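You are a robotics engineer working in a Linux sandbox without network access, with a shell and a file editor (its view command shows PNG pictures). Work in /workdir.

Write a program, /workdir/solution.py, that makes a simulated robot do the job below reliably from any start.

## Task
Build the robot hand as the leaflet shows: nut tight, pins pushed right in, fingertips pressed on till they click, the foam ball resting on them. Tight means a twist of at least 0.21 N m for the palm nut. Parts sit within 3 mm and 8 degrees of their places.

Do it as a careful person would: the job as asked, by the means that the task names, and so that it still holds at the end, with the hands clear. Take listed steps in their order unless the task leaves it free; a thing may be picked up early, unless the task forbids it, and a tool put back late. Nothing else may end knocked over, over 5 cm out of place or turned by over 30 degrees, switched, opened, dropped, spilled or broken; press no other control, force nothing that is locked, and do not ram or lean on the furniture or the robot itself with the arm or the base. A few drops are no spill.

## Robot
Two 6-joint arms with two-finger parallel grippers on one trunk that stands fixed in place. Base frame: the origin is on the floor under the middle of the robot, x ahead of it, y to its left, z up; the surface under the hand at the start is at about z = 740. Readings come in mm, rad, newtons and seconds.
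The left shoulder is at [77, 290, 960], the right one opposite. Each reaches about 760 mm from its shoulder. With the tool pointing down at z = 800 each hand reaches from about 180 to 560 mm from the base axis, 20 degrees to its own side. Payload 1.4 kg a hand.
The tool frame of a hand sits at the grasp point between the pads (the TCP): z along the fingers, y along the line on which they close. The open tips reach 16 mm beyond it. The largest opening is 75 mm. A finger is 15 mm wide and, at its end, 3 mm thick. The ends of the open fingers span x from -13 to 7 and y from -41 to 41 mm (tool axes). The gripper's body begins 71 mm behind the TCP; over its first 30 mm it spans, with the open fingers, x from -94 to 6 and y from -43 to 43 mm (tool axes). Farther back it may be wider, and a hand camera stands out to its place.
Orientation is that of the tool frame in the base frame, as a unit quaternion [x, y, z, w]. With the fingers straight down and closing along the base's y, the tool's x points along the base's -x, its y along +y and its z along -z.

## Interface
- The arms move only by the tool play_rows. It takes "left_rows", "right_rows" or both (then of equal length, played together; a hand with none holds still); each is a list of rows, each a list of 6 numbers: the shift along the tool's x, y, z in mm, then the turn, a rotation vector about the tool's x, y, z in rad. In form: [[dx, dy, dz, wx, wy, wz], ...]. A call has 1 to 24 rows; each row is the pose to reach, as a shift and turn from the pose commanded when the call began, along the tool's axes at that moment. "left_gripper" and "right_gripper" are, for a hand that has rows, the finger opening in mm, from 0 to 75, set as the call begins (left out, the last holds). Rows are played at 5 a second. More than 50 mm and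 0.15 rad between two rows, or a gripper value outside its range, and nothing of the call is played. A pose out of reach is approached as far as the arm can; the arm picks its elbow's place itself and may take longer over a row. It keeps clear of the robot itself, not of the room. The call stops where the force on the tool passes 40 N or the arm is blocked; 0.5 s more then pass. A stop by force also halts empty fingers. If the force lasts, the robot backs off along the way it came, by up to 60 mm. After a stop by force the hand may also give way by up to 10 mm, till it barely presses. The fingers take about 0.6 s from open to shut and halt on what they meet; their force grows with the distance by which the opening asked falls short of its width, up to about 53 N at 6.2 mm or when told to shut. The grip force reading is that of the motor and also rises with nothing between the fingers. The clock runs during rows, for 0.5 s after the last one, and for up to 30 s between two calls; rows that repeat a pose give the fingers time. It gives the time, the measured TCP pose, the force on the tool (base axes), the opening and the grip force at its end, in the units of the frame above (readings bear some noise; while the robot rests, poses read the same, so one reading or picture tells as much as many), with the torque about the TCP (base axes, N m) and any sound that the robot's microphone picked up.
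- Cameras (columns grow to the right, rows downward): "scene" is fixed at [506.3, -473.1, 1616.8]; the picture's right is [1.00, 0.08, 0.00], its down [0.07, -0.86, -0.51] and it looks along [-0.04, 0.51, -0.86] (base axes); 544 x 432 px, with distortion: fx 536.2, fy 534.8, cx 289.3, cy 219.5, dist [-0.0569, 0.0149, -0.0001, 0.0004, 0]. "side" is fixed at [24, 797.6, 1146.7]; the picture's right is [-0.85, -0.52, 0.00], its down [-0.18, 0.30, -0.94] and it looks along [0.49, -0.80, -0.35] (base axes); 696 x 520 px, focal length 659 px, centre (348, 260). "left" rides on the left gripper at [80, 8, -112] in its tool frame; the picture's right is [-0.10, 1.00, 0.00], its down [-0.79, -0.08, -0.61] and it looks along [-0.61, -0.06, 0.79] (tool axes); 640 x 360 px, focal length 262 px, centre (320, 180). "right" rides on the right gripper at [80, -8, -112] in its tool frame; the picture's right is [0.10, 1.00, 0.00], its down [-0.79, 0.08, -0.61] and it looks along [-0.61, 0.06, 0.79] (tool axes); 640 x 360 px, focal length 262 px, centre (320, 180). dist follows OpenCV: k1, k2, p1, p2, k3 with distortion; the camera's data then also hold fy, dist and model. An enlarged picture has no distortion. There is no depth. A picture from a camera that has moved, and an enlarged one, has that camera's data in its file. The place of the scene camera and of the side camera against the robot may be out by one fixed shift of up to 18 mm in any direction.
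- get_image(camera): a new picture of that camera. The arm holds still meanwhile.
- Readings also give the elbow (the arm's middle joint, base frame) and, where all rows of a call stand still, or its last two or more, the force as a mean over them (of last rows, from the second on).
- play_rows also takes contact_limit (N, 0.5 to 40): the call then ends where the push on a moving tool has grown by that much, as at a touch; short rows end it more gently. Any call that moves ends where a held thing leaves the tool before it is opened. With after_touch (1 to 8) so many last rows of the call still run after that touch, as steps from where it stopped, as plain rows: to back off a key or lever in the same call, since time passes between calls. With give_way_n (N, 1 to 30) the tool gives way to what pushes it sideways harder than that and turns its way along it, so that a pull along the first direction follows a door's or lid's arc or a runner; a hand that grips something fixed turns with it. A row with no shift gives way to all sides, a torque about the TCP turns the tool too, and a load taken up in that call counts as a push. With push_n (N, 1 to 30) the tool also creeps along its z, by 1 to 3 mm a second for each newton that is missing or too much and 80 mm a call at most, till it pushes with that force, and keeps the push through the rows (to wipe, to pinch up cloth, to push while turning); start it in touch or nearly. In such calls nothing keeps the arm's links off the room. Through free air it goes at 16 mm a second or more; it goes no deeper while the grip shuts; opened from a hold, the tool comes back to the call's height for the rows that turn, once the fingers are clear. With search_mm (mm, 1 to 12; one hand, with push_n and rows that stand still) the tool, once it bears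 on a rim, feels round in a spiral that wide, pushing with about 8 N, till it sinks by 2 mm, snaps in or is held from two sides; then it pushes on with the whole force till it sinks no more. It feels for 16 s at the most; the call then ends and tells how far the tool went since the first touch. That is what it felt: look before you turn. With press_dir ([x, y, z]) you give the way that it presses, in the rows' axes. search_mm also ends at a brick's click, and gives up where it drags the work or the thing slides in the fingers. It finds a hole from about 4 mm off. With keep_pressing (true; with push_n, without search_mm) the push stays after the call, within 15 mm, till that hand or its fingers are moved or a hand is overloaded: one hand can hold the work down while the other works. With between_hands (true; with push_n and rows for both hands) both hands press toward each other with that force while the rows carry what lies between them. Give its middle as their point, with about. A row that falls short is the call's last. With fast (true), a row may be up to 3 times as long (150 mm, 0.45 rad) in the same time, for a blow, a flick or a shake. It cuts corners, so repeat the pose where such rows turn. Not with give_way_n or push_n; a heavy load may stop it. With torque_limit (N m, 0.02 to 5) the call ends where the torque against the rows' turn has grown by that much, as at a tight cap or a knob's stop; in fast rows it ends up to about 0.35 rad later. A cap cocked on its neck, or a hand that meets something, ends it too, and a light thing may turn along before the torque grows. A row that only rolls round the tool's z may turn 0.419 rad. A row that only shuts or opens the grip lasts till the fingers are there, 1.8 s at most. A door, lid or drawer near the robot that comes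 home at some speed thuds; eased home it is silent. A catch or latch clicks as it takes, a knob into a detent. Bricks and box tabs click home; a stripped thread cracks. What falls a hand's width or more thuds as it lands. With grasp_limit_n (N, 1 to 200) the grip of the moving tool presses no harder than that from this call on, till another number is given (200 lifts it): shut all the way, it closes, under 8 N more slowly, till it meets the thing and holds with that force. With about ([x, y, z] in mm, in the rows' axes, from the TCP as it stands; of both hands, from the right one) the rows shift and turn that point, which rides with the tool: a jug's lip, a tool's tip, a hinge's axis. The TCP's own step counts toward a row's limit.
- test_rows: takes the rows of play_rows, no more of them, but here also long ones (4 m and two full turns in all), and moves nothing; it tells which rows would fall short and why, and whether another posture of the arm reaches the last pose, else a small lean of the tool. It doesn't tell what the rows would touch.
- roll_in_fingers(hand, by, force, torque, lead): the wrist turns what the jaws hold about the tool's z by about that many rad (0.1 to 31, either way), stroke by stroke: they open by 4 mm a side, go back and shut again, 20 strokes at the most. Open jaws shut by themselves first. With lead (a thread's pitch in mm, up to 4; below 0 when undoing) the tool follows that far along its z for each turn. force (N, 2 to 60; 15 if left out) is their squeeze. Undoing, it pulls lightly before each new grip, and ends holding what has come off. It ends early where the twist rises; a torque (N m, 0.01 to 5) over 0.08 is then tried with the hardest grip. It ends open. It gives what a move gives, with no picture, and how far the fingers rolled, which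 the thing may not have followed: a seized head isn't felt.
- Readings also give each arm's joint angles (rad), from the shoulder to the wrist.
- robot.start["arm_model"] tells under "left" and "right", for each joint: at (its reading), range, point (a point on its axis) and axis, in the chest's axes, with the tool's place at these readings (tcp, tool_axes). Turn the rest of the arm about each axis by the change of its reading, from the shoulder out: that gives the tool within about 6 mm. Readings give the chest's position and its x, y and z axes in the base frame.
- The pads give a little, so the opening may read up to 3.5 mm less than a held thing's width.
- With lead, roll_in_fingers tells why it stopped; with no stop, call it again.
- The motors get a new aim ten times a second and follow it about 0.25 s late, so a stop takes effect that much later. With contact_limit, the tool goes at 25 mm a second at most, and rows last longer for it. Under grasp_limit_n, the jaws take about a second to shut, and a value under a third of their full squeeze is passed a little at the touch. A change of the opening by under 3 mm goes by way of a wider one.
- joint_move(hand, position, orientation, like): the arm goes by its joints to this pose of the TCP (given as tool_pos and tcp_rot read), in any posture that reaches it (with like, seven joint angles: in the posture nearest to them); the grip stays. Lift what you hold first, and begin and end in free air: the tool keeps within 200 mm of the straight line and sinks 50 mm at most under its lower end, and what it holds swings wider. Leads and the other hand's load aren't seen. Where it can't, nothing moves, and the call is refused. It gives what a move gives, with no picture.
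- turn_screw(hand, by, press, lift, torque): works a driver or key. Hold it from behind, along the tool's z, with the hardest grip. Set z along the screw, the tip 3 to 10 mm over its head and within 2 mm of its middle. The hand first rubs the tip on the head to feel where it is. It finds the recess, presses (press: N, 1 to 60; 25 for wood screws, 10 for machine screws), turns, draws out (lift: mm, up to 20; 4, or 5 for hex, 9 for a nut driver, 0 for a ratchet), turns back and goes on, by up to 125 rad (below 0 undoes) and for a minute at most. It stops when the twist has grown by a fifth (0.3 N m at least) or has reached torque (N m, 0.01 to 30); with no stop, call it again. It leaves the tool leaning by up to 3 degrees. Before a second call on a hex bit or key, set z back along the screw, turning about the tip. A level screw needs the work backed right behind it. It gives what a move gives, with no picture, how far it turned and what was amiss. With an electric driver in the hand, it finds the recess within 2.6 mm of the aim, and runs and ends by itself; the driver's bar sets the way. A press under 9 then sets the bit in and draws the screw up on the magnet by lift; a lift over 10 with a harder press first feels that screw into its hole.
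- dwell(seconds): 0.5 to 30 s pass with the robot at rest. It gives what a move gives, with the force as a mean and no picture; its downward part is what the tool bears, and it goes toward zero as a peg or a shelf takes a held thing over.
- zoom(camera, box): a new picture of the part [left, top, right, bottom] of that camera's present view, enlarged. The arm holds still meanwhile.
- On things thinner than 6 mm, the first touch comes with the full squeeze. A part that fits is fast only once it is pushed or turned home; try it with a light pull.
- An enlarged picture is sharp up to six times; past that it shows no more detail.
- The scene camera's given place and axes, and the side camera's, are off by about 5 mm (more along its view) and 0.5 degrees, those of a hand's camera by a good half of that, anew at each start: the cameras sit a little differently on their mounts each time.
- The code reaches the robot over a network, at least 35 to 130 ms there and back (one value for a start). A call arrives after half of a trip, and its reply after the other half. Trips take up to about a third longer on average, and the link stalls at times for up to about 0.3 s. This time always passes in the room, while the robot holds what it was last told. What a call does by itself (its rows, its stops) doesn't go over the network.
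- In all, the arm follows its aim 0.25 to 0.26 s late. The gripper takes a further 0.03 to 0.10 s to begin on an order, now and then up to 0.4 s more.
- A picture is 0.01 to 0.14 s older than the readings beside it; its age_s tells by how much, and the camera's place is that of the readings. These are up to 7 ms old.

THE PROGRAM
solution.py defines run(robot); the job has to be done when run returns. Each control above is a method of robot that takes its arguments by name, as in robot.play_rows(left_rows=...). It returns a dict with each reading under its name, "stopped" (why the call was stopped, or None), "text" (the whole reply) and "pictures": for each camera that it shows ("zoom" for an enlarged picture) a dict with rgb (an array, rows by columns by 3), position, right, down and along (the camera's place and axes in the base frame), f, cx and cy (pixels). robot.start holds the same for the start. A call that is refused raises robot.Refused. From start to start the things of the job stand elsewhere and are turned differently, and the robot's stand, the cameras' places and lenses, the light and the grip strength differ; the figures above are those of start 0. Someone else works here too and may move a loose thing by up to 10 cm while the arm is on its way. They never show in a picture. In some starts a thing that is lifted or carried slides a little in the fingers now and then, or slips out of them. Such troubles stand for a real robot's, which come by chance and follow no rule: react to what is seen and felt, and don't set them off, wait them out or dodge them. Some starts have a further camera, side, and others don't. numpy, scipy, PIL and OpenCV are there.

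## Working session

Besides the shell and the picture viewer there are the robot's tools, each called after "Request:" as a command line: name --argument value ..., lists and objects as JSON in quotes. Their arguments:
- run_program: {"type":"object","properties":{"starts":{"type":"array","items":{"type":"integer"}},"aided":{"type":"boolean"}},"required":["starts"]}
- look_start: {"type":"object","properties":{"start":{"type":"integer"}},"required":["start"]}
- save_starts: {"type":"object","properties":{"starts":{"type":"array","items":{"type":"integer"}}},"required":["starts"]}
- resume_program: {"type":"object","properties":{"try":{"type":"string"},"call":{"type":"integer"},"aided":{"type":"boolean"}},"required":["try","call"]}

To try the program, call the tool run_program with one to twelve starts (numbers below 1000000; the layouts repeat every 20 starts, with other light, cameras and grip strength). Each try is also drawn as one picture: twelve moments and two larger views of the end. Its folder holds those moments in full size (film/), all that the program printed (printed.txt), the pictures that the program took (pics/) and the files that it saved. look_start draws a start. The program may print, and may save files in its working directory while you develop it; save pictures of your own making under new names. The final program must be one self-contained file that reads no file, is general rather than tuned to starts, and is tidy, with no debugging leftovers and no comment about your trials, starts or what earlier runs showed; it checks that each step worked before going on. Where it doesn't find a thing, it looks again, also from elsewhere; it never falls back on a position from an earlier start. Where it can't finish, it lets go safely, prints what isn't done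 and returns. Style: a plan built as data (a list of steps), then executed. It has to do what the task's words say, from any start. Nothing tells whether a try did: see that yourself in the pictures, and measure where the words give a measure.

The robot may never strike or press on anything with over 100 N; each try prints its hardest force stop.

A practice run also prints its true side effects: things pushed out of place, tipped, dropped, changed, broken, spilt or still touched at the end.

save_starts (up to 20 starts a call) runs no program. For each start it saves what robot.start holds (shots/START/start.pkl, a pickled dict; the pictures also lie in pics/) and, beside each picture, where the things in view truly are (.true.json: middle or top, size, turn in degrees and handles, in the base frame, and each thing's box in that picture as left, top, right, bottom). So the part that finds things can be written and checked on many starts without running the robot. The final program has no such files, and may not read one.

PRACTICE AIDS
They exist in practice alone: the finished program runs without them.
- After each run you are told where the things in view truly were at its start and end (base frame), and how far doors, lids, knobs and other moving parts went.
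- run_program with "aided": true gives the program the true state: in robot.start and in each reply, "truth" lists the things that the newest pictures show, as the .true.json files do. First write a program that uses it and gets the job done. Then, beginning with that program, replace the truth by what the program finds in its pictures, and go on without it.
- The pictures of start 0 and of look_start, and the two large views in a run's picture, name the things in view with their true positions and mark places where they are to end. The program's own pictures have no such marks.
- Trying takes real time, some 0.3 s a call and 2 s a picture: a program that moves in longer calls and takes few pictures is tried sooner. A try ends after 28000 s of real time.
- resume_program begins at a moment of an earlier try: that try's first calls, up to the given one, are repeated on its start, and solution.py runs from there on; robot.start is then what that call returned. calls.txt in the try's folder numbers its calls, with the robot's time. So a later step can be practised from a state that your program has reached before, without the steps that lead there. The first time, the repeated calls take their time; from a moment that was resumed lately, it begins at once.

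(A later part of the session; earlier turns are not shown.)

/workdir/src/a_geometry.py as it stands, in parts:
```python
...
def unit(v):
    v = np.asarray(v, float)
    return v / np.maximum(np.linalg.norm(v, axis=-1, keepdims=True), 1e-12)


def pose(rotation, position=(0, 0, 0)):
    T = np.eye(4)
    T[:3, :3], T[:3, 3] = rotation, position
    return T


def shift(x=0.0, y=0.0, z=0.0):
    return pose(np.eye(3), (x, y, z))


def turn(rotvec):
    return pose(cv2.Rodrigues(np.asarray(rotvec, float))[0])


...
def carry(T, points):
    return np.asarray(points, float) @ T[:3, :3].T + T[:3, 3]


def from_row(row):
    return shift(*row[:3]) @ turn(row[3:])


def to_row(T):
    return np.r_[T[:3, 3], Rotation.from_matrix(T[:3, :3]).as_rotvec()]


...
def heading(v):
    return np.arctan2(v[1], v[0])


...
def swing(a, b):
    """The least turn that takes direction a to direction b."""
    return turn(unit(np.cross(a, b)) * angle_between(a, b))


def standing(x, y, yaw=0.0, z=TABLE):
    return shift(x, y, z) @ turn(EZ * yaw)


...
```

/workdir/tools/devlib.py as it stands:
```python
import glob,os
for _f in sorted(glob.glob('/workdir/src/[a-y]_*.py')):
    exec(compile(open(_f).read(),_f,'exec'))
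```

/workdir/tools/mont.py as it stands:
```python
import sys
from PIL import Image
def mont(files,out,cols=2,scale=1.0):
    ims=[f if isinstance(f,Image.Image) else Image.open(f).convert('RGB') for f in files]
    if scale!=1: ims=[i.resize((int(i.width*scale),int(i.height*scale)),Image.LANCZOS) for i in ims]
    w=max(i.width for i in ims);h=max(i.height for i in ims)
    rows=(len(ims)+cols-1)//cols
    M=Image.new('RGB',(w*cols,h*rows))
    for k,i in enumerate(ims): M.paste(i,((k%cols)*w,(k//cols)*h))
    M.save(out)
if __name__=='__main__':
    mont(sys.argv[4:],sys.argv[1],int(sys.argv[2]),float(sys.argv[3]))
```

Request:
run_program --starts '[4,16,14,18]' --aided true

```text
start 4: the program ran to its end; ended at 105 s after 115 calls; force stops 0; side effects: none; picture: runs/004_start4/film.png
truly, at the start (base frame, mm): wrist base middle [353.0, 124.0, 787.0], turned 102.0 degrees; palm plate middle [491.0, 371.0, 755.0], turned 117.0 degrees; finger motor middle [416.0, 241.0, 764.0], turned 164.0 degrees; robot finger middle [562.0, -21.0, 795.0], turned 11.0 degrees; knuckle pin middle [320.0, 9.0, 748.0], turned -76.0 degrees; finger motor middle [296.0, 371.0, 764.0], turned -61.0 degrees; robot finger middle [573.0, -80.0, 795.0], turned 11.0 degrees; knuckle pin middle [379.0, -36.0, 748.0], turned -89.0 degrees; finger motor middle [612.0, 396.0, 764.0], turned -89.0 degrees; robot finger middle [584.0, -139.0, 795.0], turned 11.0 degrees; knuckle pin middle [345.0, -98.0, 748.0], turned -94.0 degrees; small foam ball middle [479.0, -163.0, 765.0], turned 101.0 degrees; fingertip middle [475.0, 87.0, 750.0], turned 110.0 degrees; fingertip middle [456.0, -17.0, 750.0], turned -66.0 degrees; fingertip middle [492.0, -77.0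, 750.0], turned 79.0 degrees; palm nut middle [507.0, 184.0, 747.0], turned 173.0 degrees
truly, at the end (base frame, mm): wrist base middle [353.0, 124.0, 787.0], turned 102.0 degrees; palm plate middle [491.0, 371.0, 755.0], turned 117.0 degrees; finger motor middle [416.0, 241.0, 764.0], turned 164.0 degrees; robot finger middle [562.0, -21.0, 795.0], turned 11.0 degrees; knuckle pin middle [320.0, 9.0, 748.0], turned -76.0 degrees; finger motor middle [296.0, 371.0, 764.0], turned -61.0 degrees; robot finger middle [573.0, -80.0, 795.0], turned 11.0 degrees; knuckle pin middle [379.0, -36.0, 748.0], turned -89.0 degrees; finger motor middle [612.0, 396.0, 764.0], turned -89.0 degrees; robot finger middle [584.0, -139.0, 795.0], turned 11.0 degrees; knuckle pin middle [345.0, -98.0, 748.0], turned -94.0 degrees; small foam ball middle [479.0, -163.0, 765.0], turned 101.0 degrees; fingertip middle [475.0, 87.0, 750.0], turned 110.0 degrees; fingertip middle [456.0, -17.0, 750.0], turned -66.0 degrees; fingertip middle [492.0, -77.0, 750.0], turned 79.0 degrees; palm nut middle [507.0, 184.0, 747.0], turned 173.0 degrees
t0 1797996316.814318
t1 1797996448.6523325

start 16: the program ran to its end; ended at 60 s after 74 calls; force stops 0; side effects: none; picture: runs/004_start16/film.png
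truly, at the start (base frame, mm): wrist base middle [345.0, 163.0, 787.0], turned -72.0 degrees; palm plate middle [441.0, 337.0, 755.0], turned 84.0 degrees; finger motor middle [597.0, 222.0, 764.0], turned -175.0 degrees; robot finger middle [587.0, 1.0, 795.0], turned -9.0 degrees; knuckle pin middle [317.0, 31.0, 748.0], turned -81.0 degrees; finger motor middle [325.0, 368.0, 764.0], turned 52.0 degrees; robot finger middle [578.0, -59.0, 795.0], turned -9.0 degrees; knuckle pin middle [427.0, -75.0, 748.0], turned -96.0 degrees; finger motor middle [524.0, 131.0, 764.0], turned 78.0 degrees; robot finger middle [568.0, -118.0, 795.0], turned -9.0 degrees; knuckle pin middle [335.0, -17.0, 748.0], turned -115.0 degrees; small foam ball middle [479.0, -151.0, 766.0], turned -95.0 degrees; fingertip middle [432.0, 27.0, 750.0], turned 174.0 degrees; fingertip middle [481.0, 77.0, 750.0], turned -74.0 degrees; fingertip middle [442.0, -6.0, 750.0], turned 88.0 degrees; palm nut middle [542.0, 451.0, 747.0], turned 39.0 degrees
truly, at the end (base frame, mm): wrist base middle [345.0, 163.0, 787.0], turned -72.0 degrees; palm plate middle [441.0, 337.0, 755.0], turned 84.0 degrees; finger motor middle [597.0, 222.0, 764.0], turned -175.0 degrees; robot finger middle [587.0, 1.0, 795.0], turned -9.0 degrees; knuckle pin middle [317.0, 31.0, 748.0], turned -81.0 degrees; finger motor middle [325.0, 368.0, 764.0], turned 52.0 degrees; robot finger middle [578.0, -59.0, 795.0], turned -9.0 degrees; knuckle pin middle [427.0, -75.0, 748.0], turned -96.0 degrees; finger motor middle [524.0, 131.0, 764.0], turned 78.0 degrees; robot finger middle [568.0, -118.0, 795.0], turned -9.0 degrees; knuckle pin middle [335.0, -17.0, 748.0], turned -115.0 degrees; small foam ball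 middle [479.0, -151.0, 766.0], turned -95.0 degrees; fingertip middle [432.0, 27.0, 750.0], turned 174.0 degrees; fingertip middle [481.0, 77.0, 750.0], turned -74.0 degrees; fingertip middle [442.0, -6.0, 750.0], turned 88.0 degrees; palm nut middle [542.0, 451.0, 747.0], turned 39.0 degrees
t0 1797996319.4215083
t1 1797996402.5264215

start 14: the program ran to its end; ended at 62 s after 74 calls; force stops 0; side effects: none; picture: runs/004_start14/film.png
truly, at the start (base frame, mm): wrist base middle [363.0, 145.0, 787.0], turned 104.0 degrees; palm plate middle [560.0, 486.0, 755.0], turned 95.0 degrees; finger motor middle [423.0, 366.0, 764.0], turned 37.0 degrees; robot finger middle [544.0, 82.0, 795.0], turned 24.0 degrees; knuckle pin middle [336.0, 24.0, 748.0], turned -72.0 degrees; finger motor middle [321.0, 433.0, 764.0], turned -163.0 degrees; robot finger middle [568.0, 27.0, 795.0], turned 24.0 degrees; knuckle pin middle [408.0, 21.0, 748.0], turned -107.0 degrees; finger motor middle [402.0, 461.0, 764.0], turned -170.0 degrees; robot finger middle [593.0, -28.0, 795.0], turned 24.0 degrees; knuckle pin middle [317.0, -88.0, 748.0], turned -66.0 degrees; small foam ball middle [350.0, -274.0, 765.0], turned 68.0 degrees; fingertip middle [469.0, -6.0, 750.0], turned -109.0 degrees; fingertip middle [422.0, -39.0, 750.0], turned -101.0 degrees; fingertip middle [481.0, -125.0, 750.0], turned -32.0 degrees; palm nut middle [506.0, 304.0, 747.0], turned 147.0 degrees
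truly, at the end (base frame, mm): wrist base middle [363.0, 145.0, 787.0], turned 104.0 degrees; palm plate middle [560.0, 486.0, 755.0], turned 95.0 degrees; finger motor middle [423.0, 366.0, 764.0], turned 37.0 degrees; robot finger middle [544.0, 82.0, 795.0], turned 24.0 degrees; knuckle pin middle [336.0, 24.0, 748.0], turned -72.0 degrees; finger motor middle [321.0, 433.0, 764.0], turned -163.0 degrees; robot finger middle [568.0, 27.0, 795.0], turned 24.0 degrees; knuckle pin middle [408.0, 21.0, 748.0], turned -107.0 degrees; finger motor middle [402.0, 461.0, 764.0], turned -170.0 degrees; robot finger middle [593.0, -28.0, 795.0], turned 24.0 degrees; knuckle pin middle [317.0, -88.0, 748.0], turned -66.0 degrees; small foam ball middle [350.0, -274.0, 765.0], turned 68.0 degrees; fingertip middle [469.0, -6.0, 750.0], turned -109.0 degrees; fingertip middle [422.0, -39.0, 750.0], turned -101.0 degrees; fingertip middle [481.0, -125.0, 750.0], turned -32.0 degrees; palm nut middle [506.0, 304.0, 747.0], turned 147.0 degrees
t0 1797996316.5691442
t1 1797996402.0754492

start 18: the program ran to its end; ended at 60 s after 74 calls; force stops 0; side effects: none; picture: runs/004_start18/film.png
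truly, at the start (base frame, mm): wrist base middle [380.0, 134.0, 787.0], turned 153.0 degrees; palm plate middle [502.0, 345.0, 755.0], turned -137.0 degrees; finger motor middle [627.0, 322.0, 764.0], turned -85.0 degrees; robot finger middle [560.0, -41.0, 795.0], turned 14.0 degrees; knuckle pin middle [347.0, 12.0, 748.0], turned -98.0 degrees; finger motor middle [524.0, 111.0, 764.0], turned 86.0 degrees; robot finger middle [574.0, -100.0, 795.0], turned 14.0 degrees; knuckle pin middle [413.0, -34.0, 748.0], turned -72.0 degrees; finger motor middle [572.0, 206.0, 764.0], turned -84.0 degrees; robot finger middle [588.0, -158.0, 795.0], turned 14.0 degrees; knuckle pin middle [387.0, -144.0, 748.0], turned -119.0 degrees; small foam ball middle [556.0, -300.0, 765.0], turned -113.0 degrees; fingertip middle [601.0, 35.0, 750.0], turned -29.0 degrees; fingertip middle [418.0, -88.0, 750.0], turned -110.0 degrees; fingertip middle [498.0, -161.0, 750.0], turned 125.0 degrees; palm nut middle [370.0, 368.0, 747.0], turned -55.0 degrees
truly, at the end (base frame, mm): wrist base middle [380.0, 134.0, 787.0], turned 153.0 degrees; palm plate middle [502.0, 345.0, 755.0], turned -137.0 degrees; finger motor middle [627.0, 322.0, 764.0], turned -85.0 degrees; robot finger middle [560.0, -41.0, 795.0], turned 14.0 degrees; knuckle pin middle [347.0, 12.0, 748.0], turned -98.0 degrees; finger motor middle [524.0, 111.0, 764.0], turned 86.0 degrees; robot finger middle [574.0, -100.0, 795.0], turned 14.0 degrees; knuckle pin middle [413.0, -34.0, 748.0], turned -72.0 degrees; finger motor middle [572.0, 206.0, 764.0], turned -84.0 degrees; robot finger middle [588.0, -158.0, 795.0], turned 14.0 degrees; knuckle pin middle [387.0, -144.0, 748.0], turned -119.0 degrees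; small foam ball middle [556.0, -300.0, 765.0], turned -113.0 degrees; fingertip middle [601.0, 35.0, 750.0], turned -29.0 degrees; fingertip middle [418.0, -88.0, 750.0], turned -110.0 degrees; fingertip middle [498.0, -161.0, 750.0], turned 125.0 degrees; palm nut middle [370.0, 368.0, 747.0], turned -55.0 degrees
t0 1797996313.4853256
t1 1797996398.1999583
```

```bash
cd /workdir; ls runs; cat runs/00[4-7]*/printed.txt
```

```text
002_start0
003_start0
004_start14
004_start16
004_start18
004_start4
t0 1797996316.5691442
t1 1797996402.0754492
t0 1797996319.4215083
t1 1797996402.5264215
t0 1797996313.4853256
t1 1797996398.1999583
t0 1797996316.814318
t1 1797996448.6523325
```

```bash
cd /workdir; python3 - <<'E'
import sys,pickle; sys.path.insert(0,'tools')
from mont import *
log=pickle.load(open('runs/004_start4/log.pkl','rb'))
g=lambda t:[Image.fromarray(e['pic']['rgb']) for e in log if e['tag']==t]
mont(g('wrist base')[:4]+g('plate'),'v/a.png',3)
mont(g('robot finger')+g('motor')[:2]+g('nut')[:2]+g('pin')[:2],'v/b.png',3)
E
```

```text
(no output)
```

View /workdir/v/a.png

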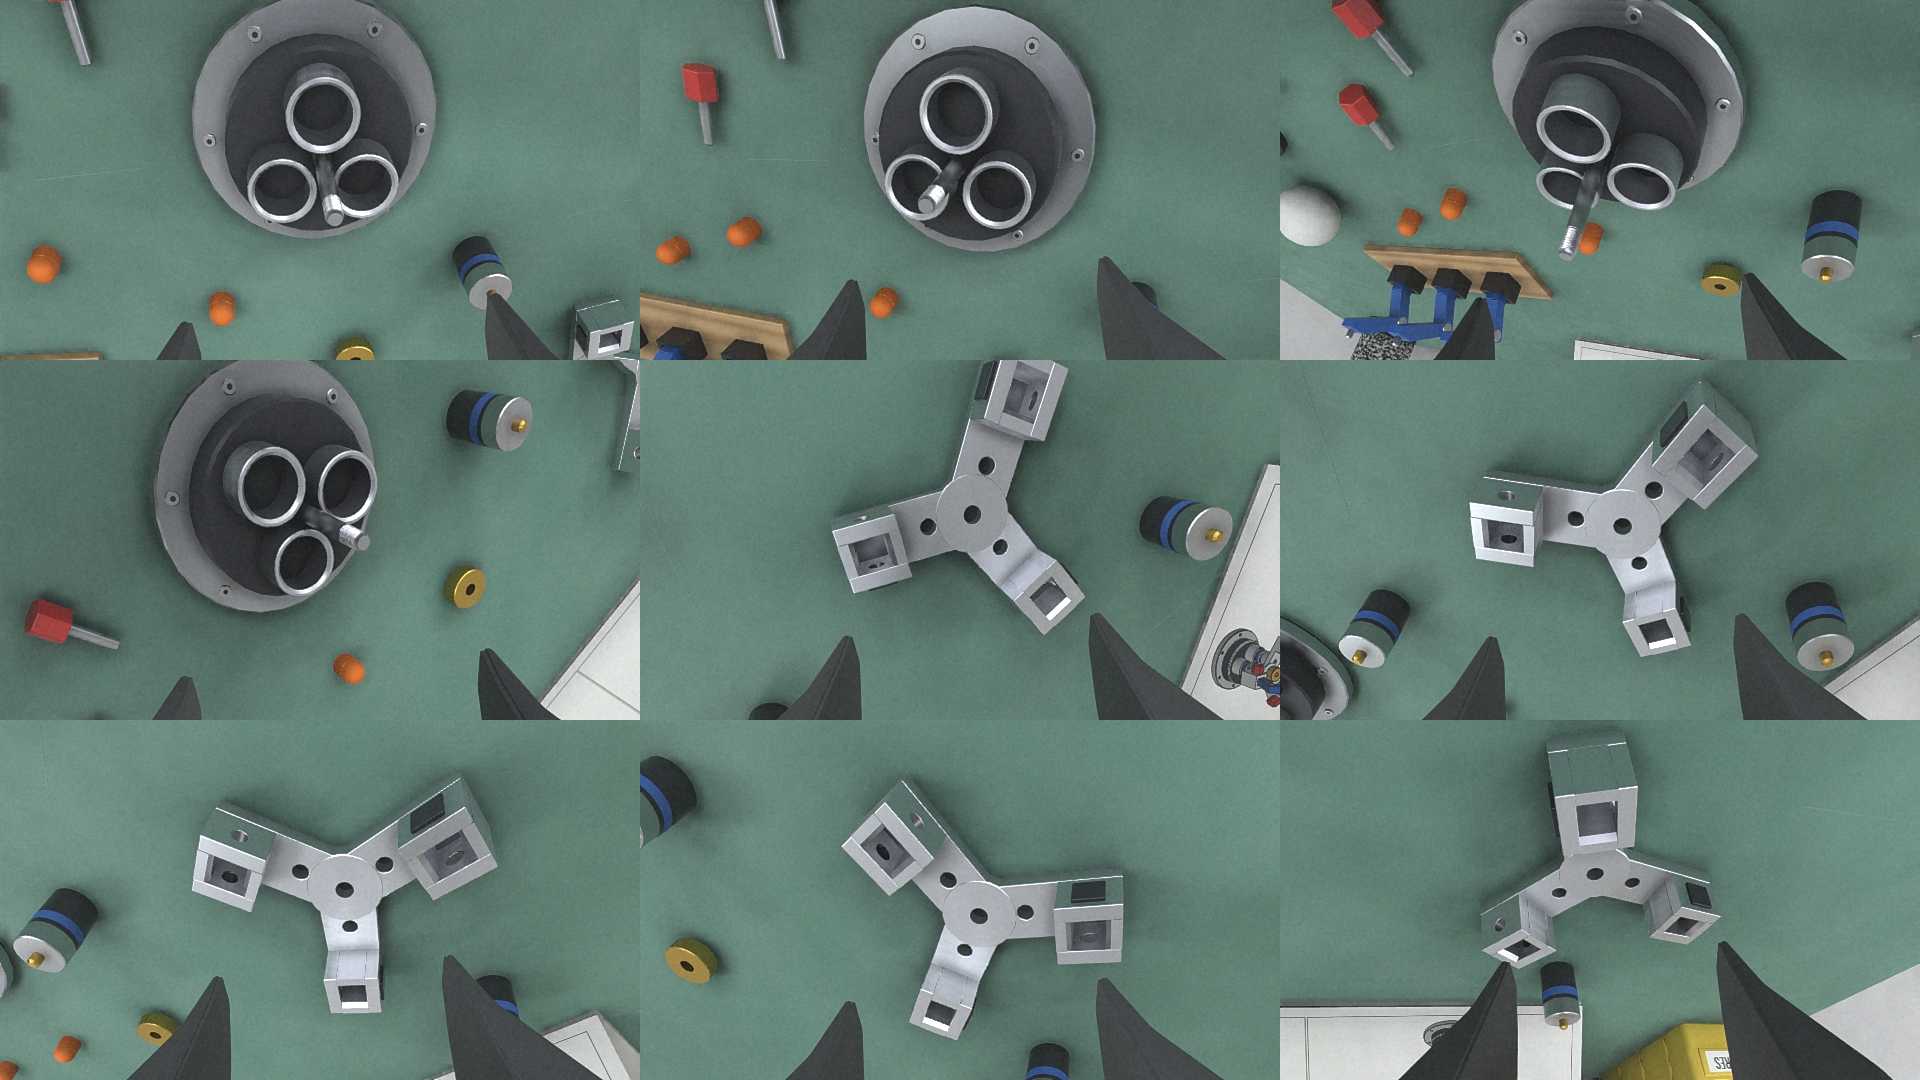

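View /workdir/v/b.png

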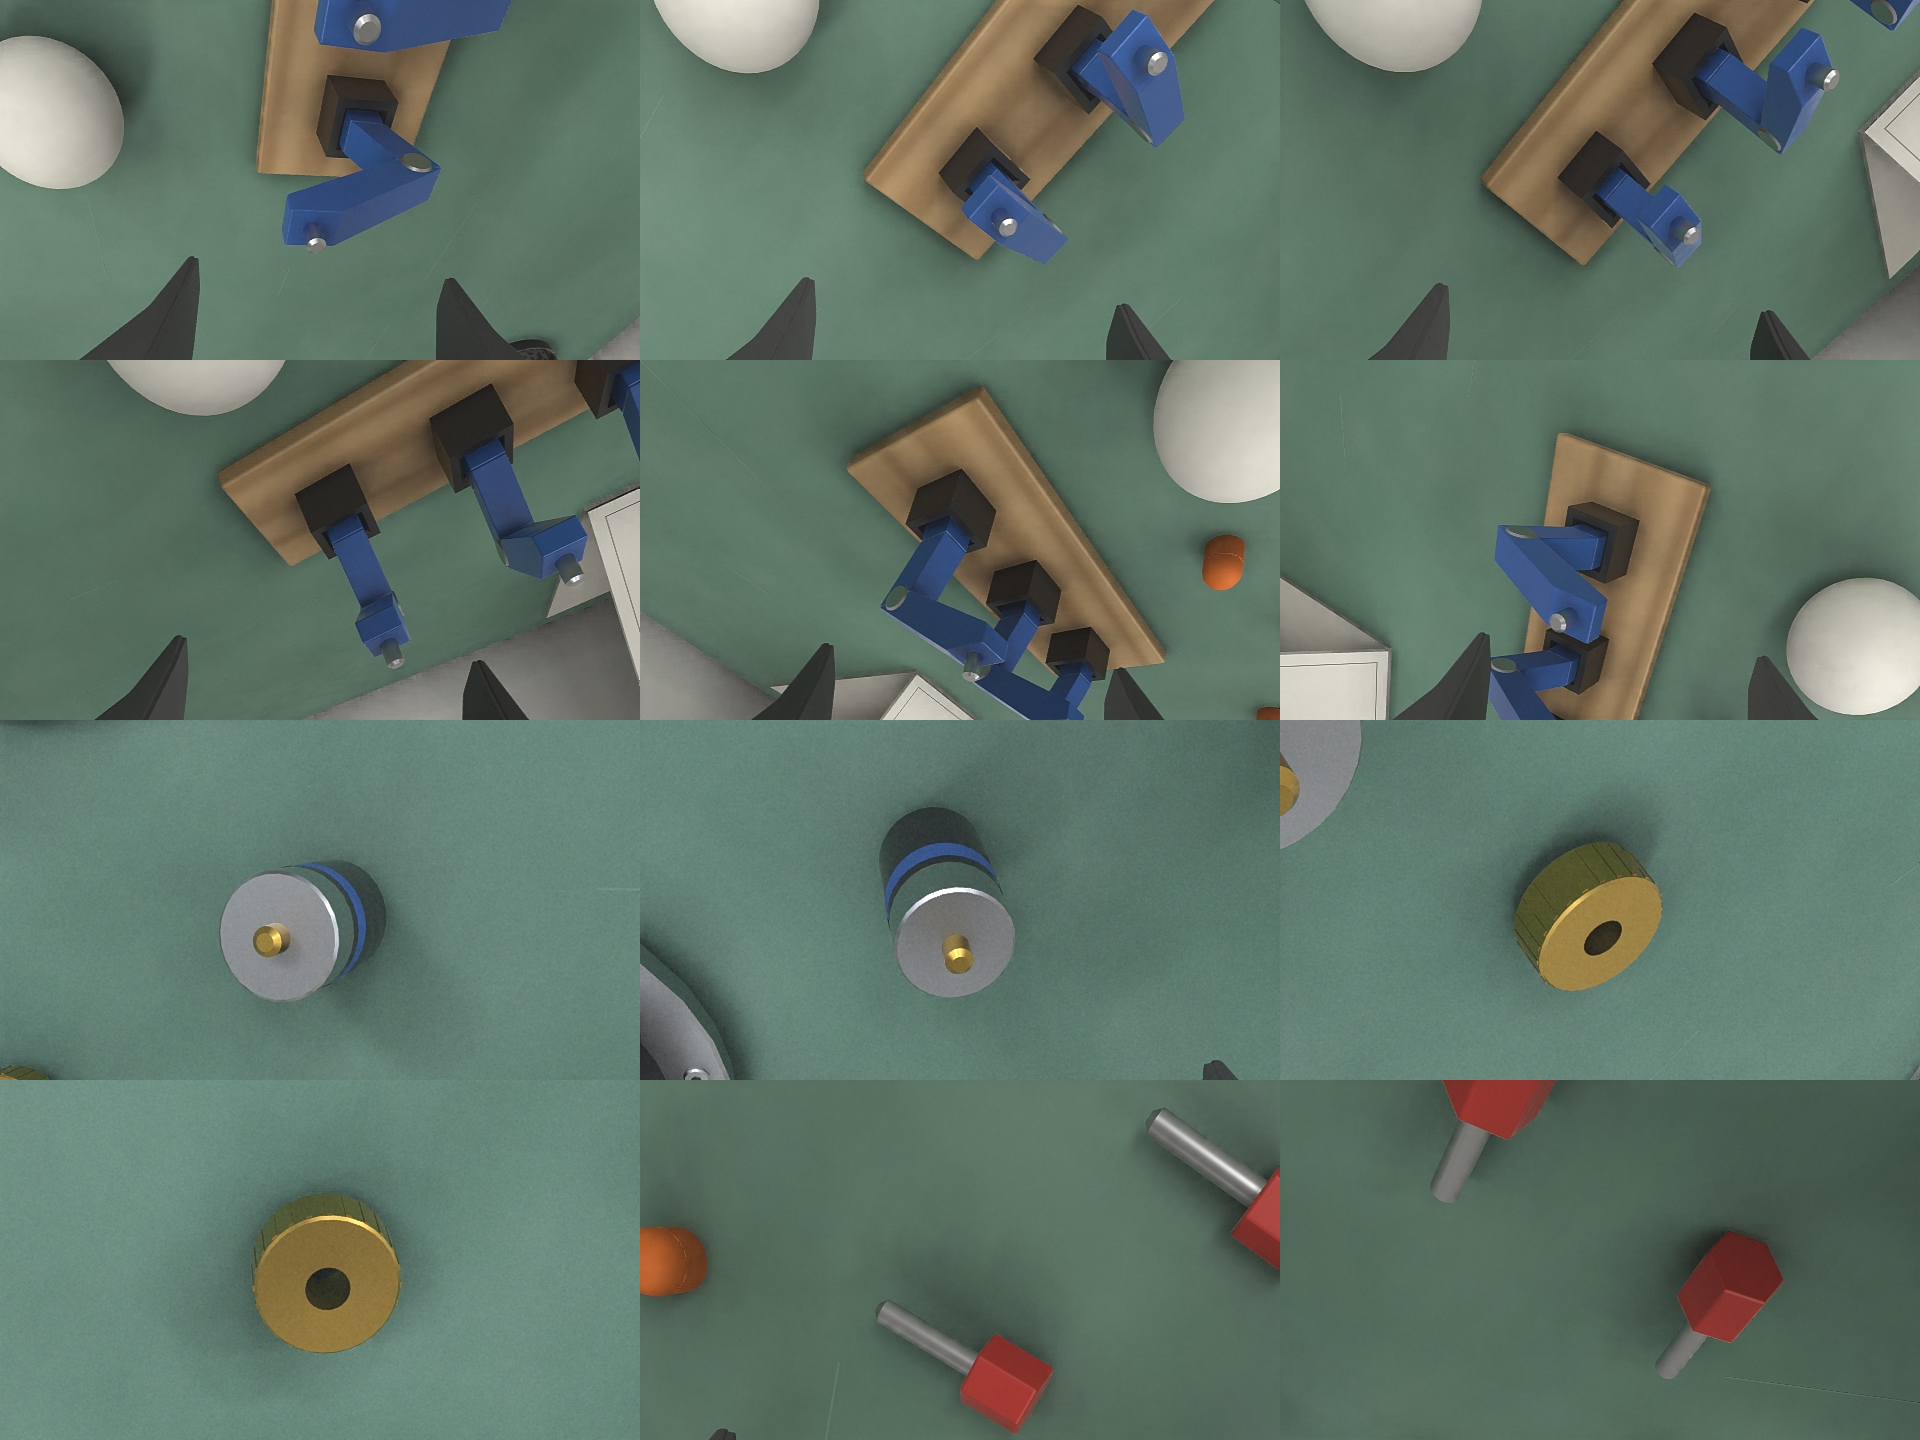

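```bash
cd /workdir; cat > src/b_shapes.py <<'E'


# ---------------------------------------------------------------- solid models

EYE = np.eye(4)


def spread(length):
    """Shares of a length, about one to the millimetre."""
    count = max(2, round(length))
    return (np.arange(count) + 0.5) / count


def circle(radius, z, angles):
    return np.c_[radius * np.cos(angles), radius * np.sin(angles), np.full(len(angles), float(z))]


def corners(xs, ys, zs):
    return np.array([(x, y, z) for x in xs for y in ys for z in zs], float)


class Shape:
    """Convex solids, sharp edges (point, tangent) and round flanks (centre, axis, radius, slope)."""

    def __init__(self):
        self.solids, self.edges, self.flanks = [], [], []

    def solid(self, points):
        points = np.asarray(points, float)
        planes = np.unique(ConvexHull(points).equations.round(4), axis=0)
        self.solids.append((planes, points))
        return self

    def line(self, *points, closed=False):
        points = np.array(points + points[:closed], float)
        for a, b in zip(points, points[1:]):
            along = a + np.outer(spread(np.linalg.norm(b - a)), b - a)
            self.edges.append(np.c_[along, np.tile(unit(b - a), (len(along), 1))])
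        return self

    def rings(self, *rings):
        for radius, z in rings:
            angles = 2 * np.pi * spread(2 * np.pi * radius)
            self.edges.append(np.c_[circle(radius, z, angles), circle(1, 0, angles + np.pi / 2)])
        return self

    def flank(self, *profile):
        for (r0, z0), (r1, z1) in zip(profile, profile[1:]):
            self.flanks.append(np.array([(0, 0, z0 + s * (z1 - z0), *EZ, r0 + s * (r1 - r0), (r1 - r0) / (z1 - z0))
                                         for s in spread(np.hypot(r1 - r0, z1 - z0))]))
        return self

    def round(self, *profile, sides=14):
        return self.solid(np.vstack([circle(r, z, 2 * np.pi * np.arange(sides) / sides) for r, z in profile]))

    def lathe(self, *profile):
        return self.round(*profile).flank(*profile)

    def tube(self, inner, outer, bottom, top, sides=12):
        for k in range(sides):
            angles = 2 * np.pi * np.array([k - 0.05, k + 1.05]) / sides
            self.solid(np.vstack([circle(r, z, angles) for r in (inner * 1.045, outer) for z in (bottom, top)]))
        return self

    def add(self, other, T=EYE):
        R = T[:3, :3]
        for planes, points in other.solids:
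            normals = planes[:, :3] @ R.T
            self.solids.append((np.c_[normals, planes[:, 3] - normals @ T[:3, 3]], carry(T, points)))
        self.edges += [np.c_[carry(T, e[:, :3]), e[:, 3:] @ R.T] for e in other.edges]
        self.flanks += [np.c_[carry(T, f[:, :3]), f[:, 3:6] @ R.T, f[:, 6:]] for f in other.flanks]
        return self

    def around(self, other, count=3):
        for k in range(count):
            self.add(other, turn(EZ * 2 * np.pi * k / count))
        return self

    def points(self):
        return np.vstack([points for _, points in self.solids])

    def _planes(self):
        sizes = [len(planes) for planes, _ in self.solids]
        return np.vstack([planes for planes, _ in self.solids]).astype(np.float32), np.cumsum([0] + sizes[:-1])

    def distance(self, points):
        """A lower bound of each point's distance from the solids; below zero inside."""
        planes, starts = self._planes()
        heights = np.asarray(points, np.float32) @ planes[:, :3].T + planes[:, 3]
        return np.maximum.reduceat(heights, starts, axis=-1).min(-1)

    def hides(self, points, eye, swell=-0.15):
        """Which of the points the solids hide from the eye."""
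        if not self.solids or not len(points):
            return np.zeros(len(points), bool)
        planes, starts = self._planes()
        near = points.astype(np.float32) @ planes[:, :3].T + (planes[:, 3] - swell)
        far = (planes[:, :3] @ eye + planes[:, 3] - swell).astype(np.float32)
        with np.errstate(divide="ignore", invalid="ignore"):
            cut = near / (near - far)
        enter = np.where(near > 0, np.where(far > 0, 2, cut), 0)
        leave = np.where((far > 0) & (near <= 0), cut, 1)
        return (np.maximum.reduceat(enter, starts, axis=1) < np.minimum.reduceat(leave, starts, axis=1)).any(1)

    def outline(self, eye):
        """Points, tangents and curve numbers of all edges and flank silhouettes, hidden ones too."""
        curves = list(self.edges)
        for flank in self.flanks:
            centre, axis, radius, slope = flank[:, :3], flank[:, 3:6], flank[:, 6:7], flank[:, 7:]
            height = ((eye - centre) * axis).sum(1, keepdims=True)
            toward = eye - centre - height * axis
            cosine = (radius + slope * height) / np.maximum(np.linalg.norm(toward, axis=1, keepdims=True), 1e-6)
            sine, toward = np.sqrt(np.maximum(1 - cosine ** 2, 0)), unit(toward)
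            across = np.cross(axis, toward)
            both = []
            for side in (1, -1):
                out = cosine * toward + side * sine * across
                both.append(np.c_[centre + radius * out, side * unit(axis + slope * out)][sine[:, 0] > 0])
            curves.append(np.vstack(both))
        stack = np.vstack(curves)
        return stack[:, :3], stack[:, 3:], np.repeat(np.arange(len(curves)), [len(c) for c in curves])
E
cat > src/d_fit.py <<'E'


# ---------------------------------------------------------------- fitting models to pictures

class View:
    """A picture without distortion and the pose of its camera (x right, y down, z ahead)."""

    def __init__(self, picture, T=None):
        rgb = np.ascontiguousarray(picture["rgb"], np.uint8)
        self.f, self.centre = picture["f"], np.array([picture["cx"], picture["cy"]]) - 0.5
        if picture.get("dist") is not None:
            lens = np.array([[self.f, 0, self.centre[0]], [0, self.f, self.centre[1]], [0, 0, 1]])
            given = lens.copy()
            given[1, 1] = picture.get("fy", self.f)
            rgb = cv2.undistort(rgb, given, np.asarray(picture["dist"], float), None, lens)
        self.rgb, self.size = rgb, np.array(rgb.shape[1::-1])
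        self.T = camera_pose(picture) if T is None else T
        logs = cv2.GaussianBlur(np.sqrt(rgb.astype(np.float32) + 8), (0, 0), 0.7)
        self.tones = logs @ np.float32([[0.33, 0.9, -0.4], [0.33, -0.9, -0.4], [0.33, 0, 0.8]])

    def project(self, points):
        local = carry(inv(self.T), points)
        return self.centre + self.f * local[..., :2] / np.maximum(local[..., 2:], 1)

    def holds(self, pixels, border=2):
        return ((pixels > border) & (pixels < self.size - 1 - border)).all(-1)

    def scale(self, point):
        """Pixels to the millimetre at a point."""
        return self.f / max(carry(inv(self.T), point)[2], 1)

    def on_level(self, pixels, z):
        """Where the rays of these pixels meet a level plane."""
        flat = (np.asarray(pixels, float) - self.centre) / self.f
        rays = flat @ self.T[:3, :2].T + self.T[:3, 2]
        return self.T[:3, 3] + rays * (z - self.T[2, 3]) / np.minimum(rays[..., 2:], -1e-3)


def camera_pose(picture):
    axes = np.c_[picture["right"], picture["down"], picture["along"]]
    return pose(Rotation.from_matrix(axes).as_matrix(), picture["position"])


def sample(image, pixels):
    return cv2.remap(image, np.float32(pixels), None, cv2.INTER_LINEAR, borderMode=cv2.BORDER_REPLICATE)


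class Trace:
    """The edges of a shape that a view should show, and the steps of colour found across them."""

    def __init__(self, view, shape, T, screens=(), most=420):
        eye = view.T[:3, 3]
        own_eye = carry(inv(T), eye)
        points, tangents, curves = shape.outline(own_eye)
        keep = np.flatnonzero(view.holds(view.project(carry(T, points))))
        stride = max(len(keep) / (1.7 * most), 1.5 / view.scale(T[:3, 3]), 1)
        keep = keep[(np.arange(int(len(keep) / stride)) * stride).astype(int)]
        for screen in screens:
            keep = keep[~screen.hides(carry(T, points[keep]), eye, 0.3)]
        keep = keep[~shape.hides(points[keep], own_eye)]
        self.view, self.kept, self.points, self.curves = view, keep, points[keep], curves[keep]
        self.pixels = view.project(carry(T, self.points))
        along = unit(view.project(carry(T, self.points + 0.1 * tangents[keep])) - self.pixels)
        self.normals = along[:, ::-1] * (1, -1)
        self.steps = self.strengths = None

    def seek(self, reach):
        """Finds the few strongest steps of colour within reach (pixels) across each edge point."""
        offsets = np.arange(-int(reach) - 2, int(reach) + 3)
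        lines = self.pixels[:, None] + offsets[:, None] * self.normals[:, None]
        along = self.normals[:, None, ::-1] * (1.3, -1.3)
        tones = sum(sample(self.view.tones, lines + k * along) for k in (-1, 0, 1)) / 3
        slope = np.linalg.norm(tones[:, 2:] - tones[:, :-2], axis=2)
        before, here, after = slope[:, :-2], slope[:, 1:-1], slope[:, 2:]
        peaks = np.where((here > before) & (here >= after), here, 0)
        places = offsets[2:-2] + 0.5 * (after - before) / np.maximum(2 * here - before - after, 1e-6)
        best = np.argsort(-peaks, axis=1)[:, :4]
        peaks = np.take_along_axis(peaks, best, 1)
        self.steps = np.where(peaks > 0, np.take_along_axis(places, best, 1), 0)
        self.strengths = peaks ** 2 / (peaks ** 2 + 0.5 ** 2) * np.sqrt(peaks / np.maximum(peaks[:, :1], 1e-6))

    def misses(self, T, blur):
        """How far each edge point lies from its likeliest step (pixels), and the trust in that."""
        moved = ((self.view.project(carry(T, self.points)) - self.pixels) * self.normals).sum(1)
        apart = self.steps - moved[:, None]
        trust = self.strengths * np.exp(-0.5 * (apart / blur) ** 2)
        sharp = trust ** 2 + 1e-30
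        return (apart * sharp).sum(1) / sharp.sum(1), trust.max(1)

    def slopes(self, T):
        """How the edge points move across their edges with a shift and turn along the shape's axes."""
        M = inv(self.view.T) @ T
        local = carry(M, self.points)
        across = np.c_[self.normals, -(self.normals * local[:, :2]).sum(1) / local[:, 2]]
        across = (across * self.view.f / local[:, 2:]) @ M[:3, :3]
        return np.c_[across, np.cross(self.points, across)]

    def equations(self, T, blur):
        """Normal equations for the pose. Each curve may lie a little off as a whole, as chamfers do."""
        miss, trust = self.misses(T, blur)
        rows = np.c_[self.slopes(T), miss]
        weights = trust / (0.6 * blur) ** 2
        system = rows.T @ (rows * weights[:, None])
        member = (self.curves == np.unique(self.curves)[:, None]) * weights
        sums, bias = member @ rows, 0.1 * self.view.scale(T[:3, 3]) + 0.1
        system -= sums.T @ (sums / (member.sum(1) + bias ** -2)[:, None])
        return system[:6, :6], system[:6, 6]


@dataclass
class Fit:
    T: np.ndarray
    weight: np.ndarray
    score: float = 0.0
    count: int = 0


def stiffness(shifts, turns):
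    """The weight of a pose known within these mm and degrees along its own axes."""
    return np.diag(np.r_[np.ones(3) * shifts, np.ones(3) * turns * DEG] ** -2.0)


def refine(sights, shape, prior, weight, start=None, reach=2.5):
    """Draws a pose on to the edges in some (view, screens) pairs, from up to reach mm away."""
    T = prior if start is None else start
    total, traces = weight, []
    for share in (1, 0.45, 0.2):
        traces = [Trace(view, shape, T, screens) for view, screens in sights]
        traces = [trace for trace in traces if len(trace.points) > 8]
        if not traces:
            return Fit(prior, weight)
        spans = [max(3.0, share * reach * trace.view.scale(T[:3, 3])) for trace in traces]
        for trace, span in zip(traces, spans):
            trace.seek(1.3 * span)
        for narrowing in (0.7, 0.6, 0.5, 0.4, 0.33):
            total, pull = weight.copy(), weight @ to_row(inv(T) @ prior)
            for trace, span in zip(traces, spans):
                more, more_pull = trace.equations(T, narrowing * span)
                total, pull = total + more, pull + more_pull
            T = T @ from_row(np.linalg.solve(total, pull))
    trust = np.concatenate([t.misses(T, max(1.0, 0.3 * t.view.scale(T[:3, 3])))[1] for t in traces])
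    return Fit(T, total, float(trust.mean()), len(trust))


def slide(view, shape, guesses, screens=(), reach=20.0, grain=1.0, level=False):
    """Slides each guessed pose across the picture to where its edges match best; the best comes first."""
    middle = shape.points().mean(0)
    centre = carry(guesses[0], middle)
    shrink = min(1.0, 1 / (grain * view.scale(centre)))
    span = max(2, round(reach * view.scale(centre) * shrink))
    tones = cv2.resize(view.tones, None, fx=shrink, fy=shrink, interpolation=cv2.INTER_AREA)
    dx, dy = (cv2.Sobel(tones, cv2.CV_32F, *order, scale=0.25) for order in ((1, 0), (0, 1)))
    xx, xy, yy = ((a * b) @ np.ones(3, np.float32) for a, b in ((dx, dx), (dx, dy), (dy, dy)))
    maps = []
    for angle in np.arange(8) * np.pi / 8:
        c, s = float(np.cos(angle)), float(np.sin(angle))
        share = (c * c * xx + 2 * c * s * xy + s * s * yy) / (xx + yy + 0.6)
        maps.append(np.pad(cv2.GaussianBlur(share * share, (0, 0), 0.6), span + 1, constant_values=0.1))
    found = []
    for T in guesses:
        trace = Trace(view, shape, T, screens, most=220)
        if len(trace.points) < 12:
            continue
        bins = np.round(heading(trace.normals.T) * 8 / np.pi).astype(int) % 8
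        cells = np.round((trace.pixels + 0.5) * shrink - 0.5).astype(int)
        votes = sum(maps[b][v + 1:v + 2 * span + 2, u + 1:u + 2 * span + 2] for b, (u, v) in zip(bins, cells))
        v, u = np.unravel_index(votes.argmax(), votes.shape)
        move, here = np.array([u - span, v - span]) / shrink, carry(T, middle)
        there = (view.on_level(view.project(here) + move, here[2]) if level
                 else here + view.T[:3, :2] @ move / view.scale(here))
        found.append((votes.max() / len(bins), shift(*(there - here)) @ T))
    return [T for _, T in sorted(found, key=lambda pair: -pair[0])]
E
cat > tools/model_fit.py <<'E'
import sys,pickle,json,glob; sys.path.insert(0,'/workdir/tools')
import devlib
from exp import *
from mont import mont
from PIL import Image
def loadpic(path):
    p=json.load(open(path+'.json')); p={k:(np.array(v) if isinstance(v,list) else v) for k,v in p.items()}; p['rgb']=np.array(Image.open(path+'.png').convert('RGB')); return p
def draw(view,items,up=2,crop=True,screens=(),most=2000):
    im=cv2.resize(view.rgb,None,fx=up,fy=up,interpolation=cv2.INTER_CUBIC); allp=[]
    for shape,T in items:
        tr=Trace(view,shape,T,screens,most=most)
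        if len(tr.points)==0: continue
        tr.seek(4); m,t=tr.misses(T,max(1,0.3*view.scale(T[:3,3])))
        for p,tt in zip(tr.pixels,t):
            cv2.circle(im,tuple(np.round(((p+.5)*up-.5)*16).astype(int).tolist()),14,(0,255,0) if tt>.3 else (255,0,255),-1,cv2.LINE_AA,4)
        allp.append(tr.pixels)
    if crop and allp:
        a=np.vstack(allp)*up; lo=np.maximum(a.min(0)-20,0).astype(int); hi=(a.max(0)+20).astype(int); im=im[lo[1]:hi[1],lo[0]:hi[0]]
    return Image.fromarray(im)
def bundle(make,P,obs,free,iters=4,reach=2.5,sig=1.0,screens=None):
    """obs: list of [view,T,weight]"""
    orig=devlib.spread
    for it in range(iters):
        rec=[]
        def r1(l): a=orig(l); rec.append(a); return a
        devlib.spread=r1; sh=make(**P); alt=[]
        for k in free:
            q=iter(rec); devlib.spread=lambda l:next(q); alt.append(make(**{**P,k:P[k]+0.01}))
        devlib.spread=orig
        H=np.eye(len(free))/sig**2; g=np.zeros(len(free)); sc=[]
        rr=reach*(1 if it<iters/2 else .4)
        for o in obs:
            v,T,W=o[:3]; scr=o[3] if len(o)>3 else ()
            if it>=iters/2: f=refine([(v,scr)],sh,T,W,reach=rr); o[1]=T=f.T; sc.append(f.score)
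            tr=Trace(v,sh,T,scr,most=900); s=v.scale(T[:3,3]); tr.seek(max(3,rr*s)); blur=max(1,rr*s*.4); m,t=tr.misses(T,blur); J=tr.slopes(T); eye=carry(inv(T),v.T[:3,3])
            K=[]; n0=len(sh.outline(eye)[0])
            for a in alt:
                pts=a.outline(eye)[0]
                K.append(((pts[tr.kept]-tr.points)*J[:,:3]).sum(1)/0.01 if len(pts)==n0 else np.zeros(len(m)))
            K=np.array(K).T; w=(t/(blur*1.5)**2)[:,None]
            A=J.T@(J*w)+W; B=J.T@(K*w); Ai=np.linalg.inv(A); b=J.T@(m*w[:,0])
            H+=K.T@(K*w)-B.T@Ai@B; g+=K.T@(m*w[:,0])-B.T@Ai@b; o[0]._upd=(Ai,B,b)
        d=np.linalg.solve(H,g)
        for k,x in zip(free,d): P[k]+=x
        for o in obs: Ai,B,b=o[0]._upd; o[1]=o[1]@from_row(Ai@(b-B@d))
    sd=np.sqrt(np.diag(np.linalg.inv(H)))
    print(' '.join(f'{k}={P[k]:.2f}({s:.2f})' for k,s in zip(free,sd))); print('scores',np.round(sc,2))
    return make(**P)
E
cat > tools/fit_base.py <<'E'
from model_fit import *
def make(fr,fz,dr,dz,ch,cr,co,ci,cz,sr,sz,st,br,bz,bw):
    s=Shape().round((fr,0),(fr,fz),sides=24).rings((fr,fz),(fr,1.5)).round((dr,fz),(dr,dz-ch),(dr-ch,dz),sides=24).rings((dr,fz),(dr,dz-ch)).flank((dr,fz),(dr,dz-ch))
    s.around(Shape().add(Shape().tube(ci,co,dz,cz).rings((ci,cz-1),(co,cz-.3),(co,dz)).flank((co,dz),(co,cz)),shift(cr)))
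    s.lathe((sr,dz),(sr,sz-1.2)).rings((st,sz))
    s.around(Shape().add(Shape().rings((bw,bz)),turn(EZ*np.pi/6)@shift(br)),6)
    return s
P=dict(fr=61.8,fz=9,dr=46,dz=26,ch=2,cr=22,co=16.8,ci=13.8,cz=46,sr=4,sz=93,st=2.8,br=55,bz=11,bw=1.5)
sh=make(**P); obs=[]
for n in('008','013'):
    v=View(loadpic(f'runs/002_start0/pics/{n}_zoom')); T=slide(v,sh,[standing(560,70,(-113+k)*DEG) for k in range(0,120,10)],reach=25)[0]; print(heading(T[:2,0])/DEG); obs.append([v,T,stiffness(10,.5)])
log=pickle.load(open('runs/004_start4/log.pkl','rb'))
for e in log:
    if e['tag']=='wrist base':
        v=View(e['pic']); T0=standing(353,124,102*DEG); T=slide(v,sh,[T0],reach=40,grain=1.5)[0]
        c=v.T[:3,3]; T=shift(*c)@swing(T0[:3,3]-c,T[:3,3]-c)@shift(*-c)@T0; T=slide(v,sh,[T],reach=10,grain=1.5)[0]
        f=refine([(v,())],sh,T,stiffness(10,5),reach=5); obs.append([v,f.T,stiffness(10,5)]); print(round(f.score,2),end=' ')
sh=bundle(make,P,obs,[k for k in P if k not in('sz',)],iters=8)
mont([draw(o[0],[(sh,o[1])],up=u) for o,u in zip(obs[:6],[1.4,1.4,2,2,2,2])],'v/a.png',3)
E
time python3 tools/fit_base.py
```

```text
-23.0
-23.0
0.44 0.4 0.4 0.41 0.41 0.45 0.36 0.37 0.36 0.38 0.41 0.39 0.39 0.44 0.25 0.38 0.34 0.38 0.4 0.35 0.17 0.37 0.36 0.43 fr=60.82(0.08) fz=11.54(0.04) dr=45.57(0.06) dz=29.60(0.07) ch=1.90(0.06) cr=22.61(0.03) co=16.30(0.02) ci=13.22(0.03) cz=47.27(0.06) sr=3.95(0.02) st=2.87(0.07) br=53.64(0.10) bz=13.29(0.10) bw=1.15(0.05)
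scores [0.55 0.45 0.48 0.5  0.63 0.61 0.62 0.6  0.63 0.62 0.61 0.55 0.65 0.64
 0.62 0.61 0.34 0.43 0.51 0.62 0.63 0.62 0.19 0.42 0.47 0.49]
real	0m7.575s
user	0m13.296s
sys	0m0.513s
```

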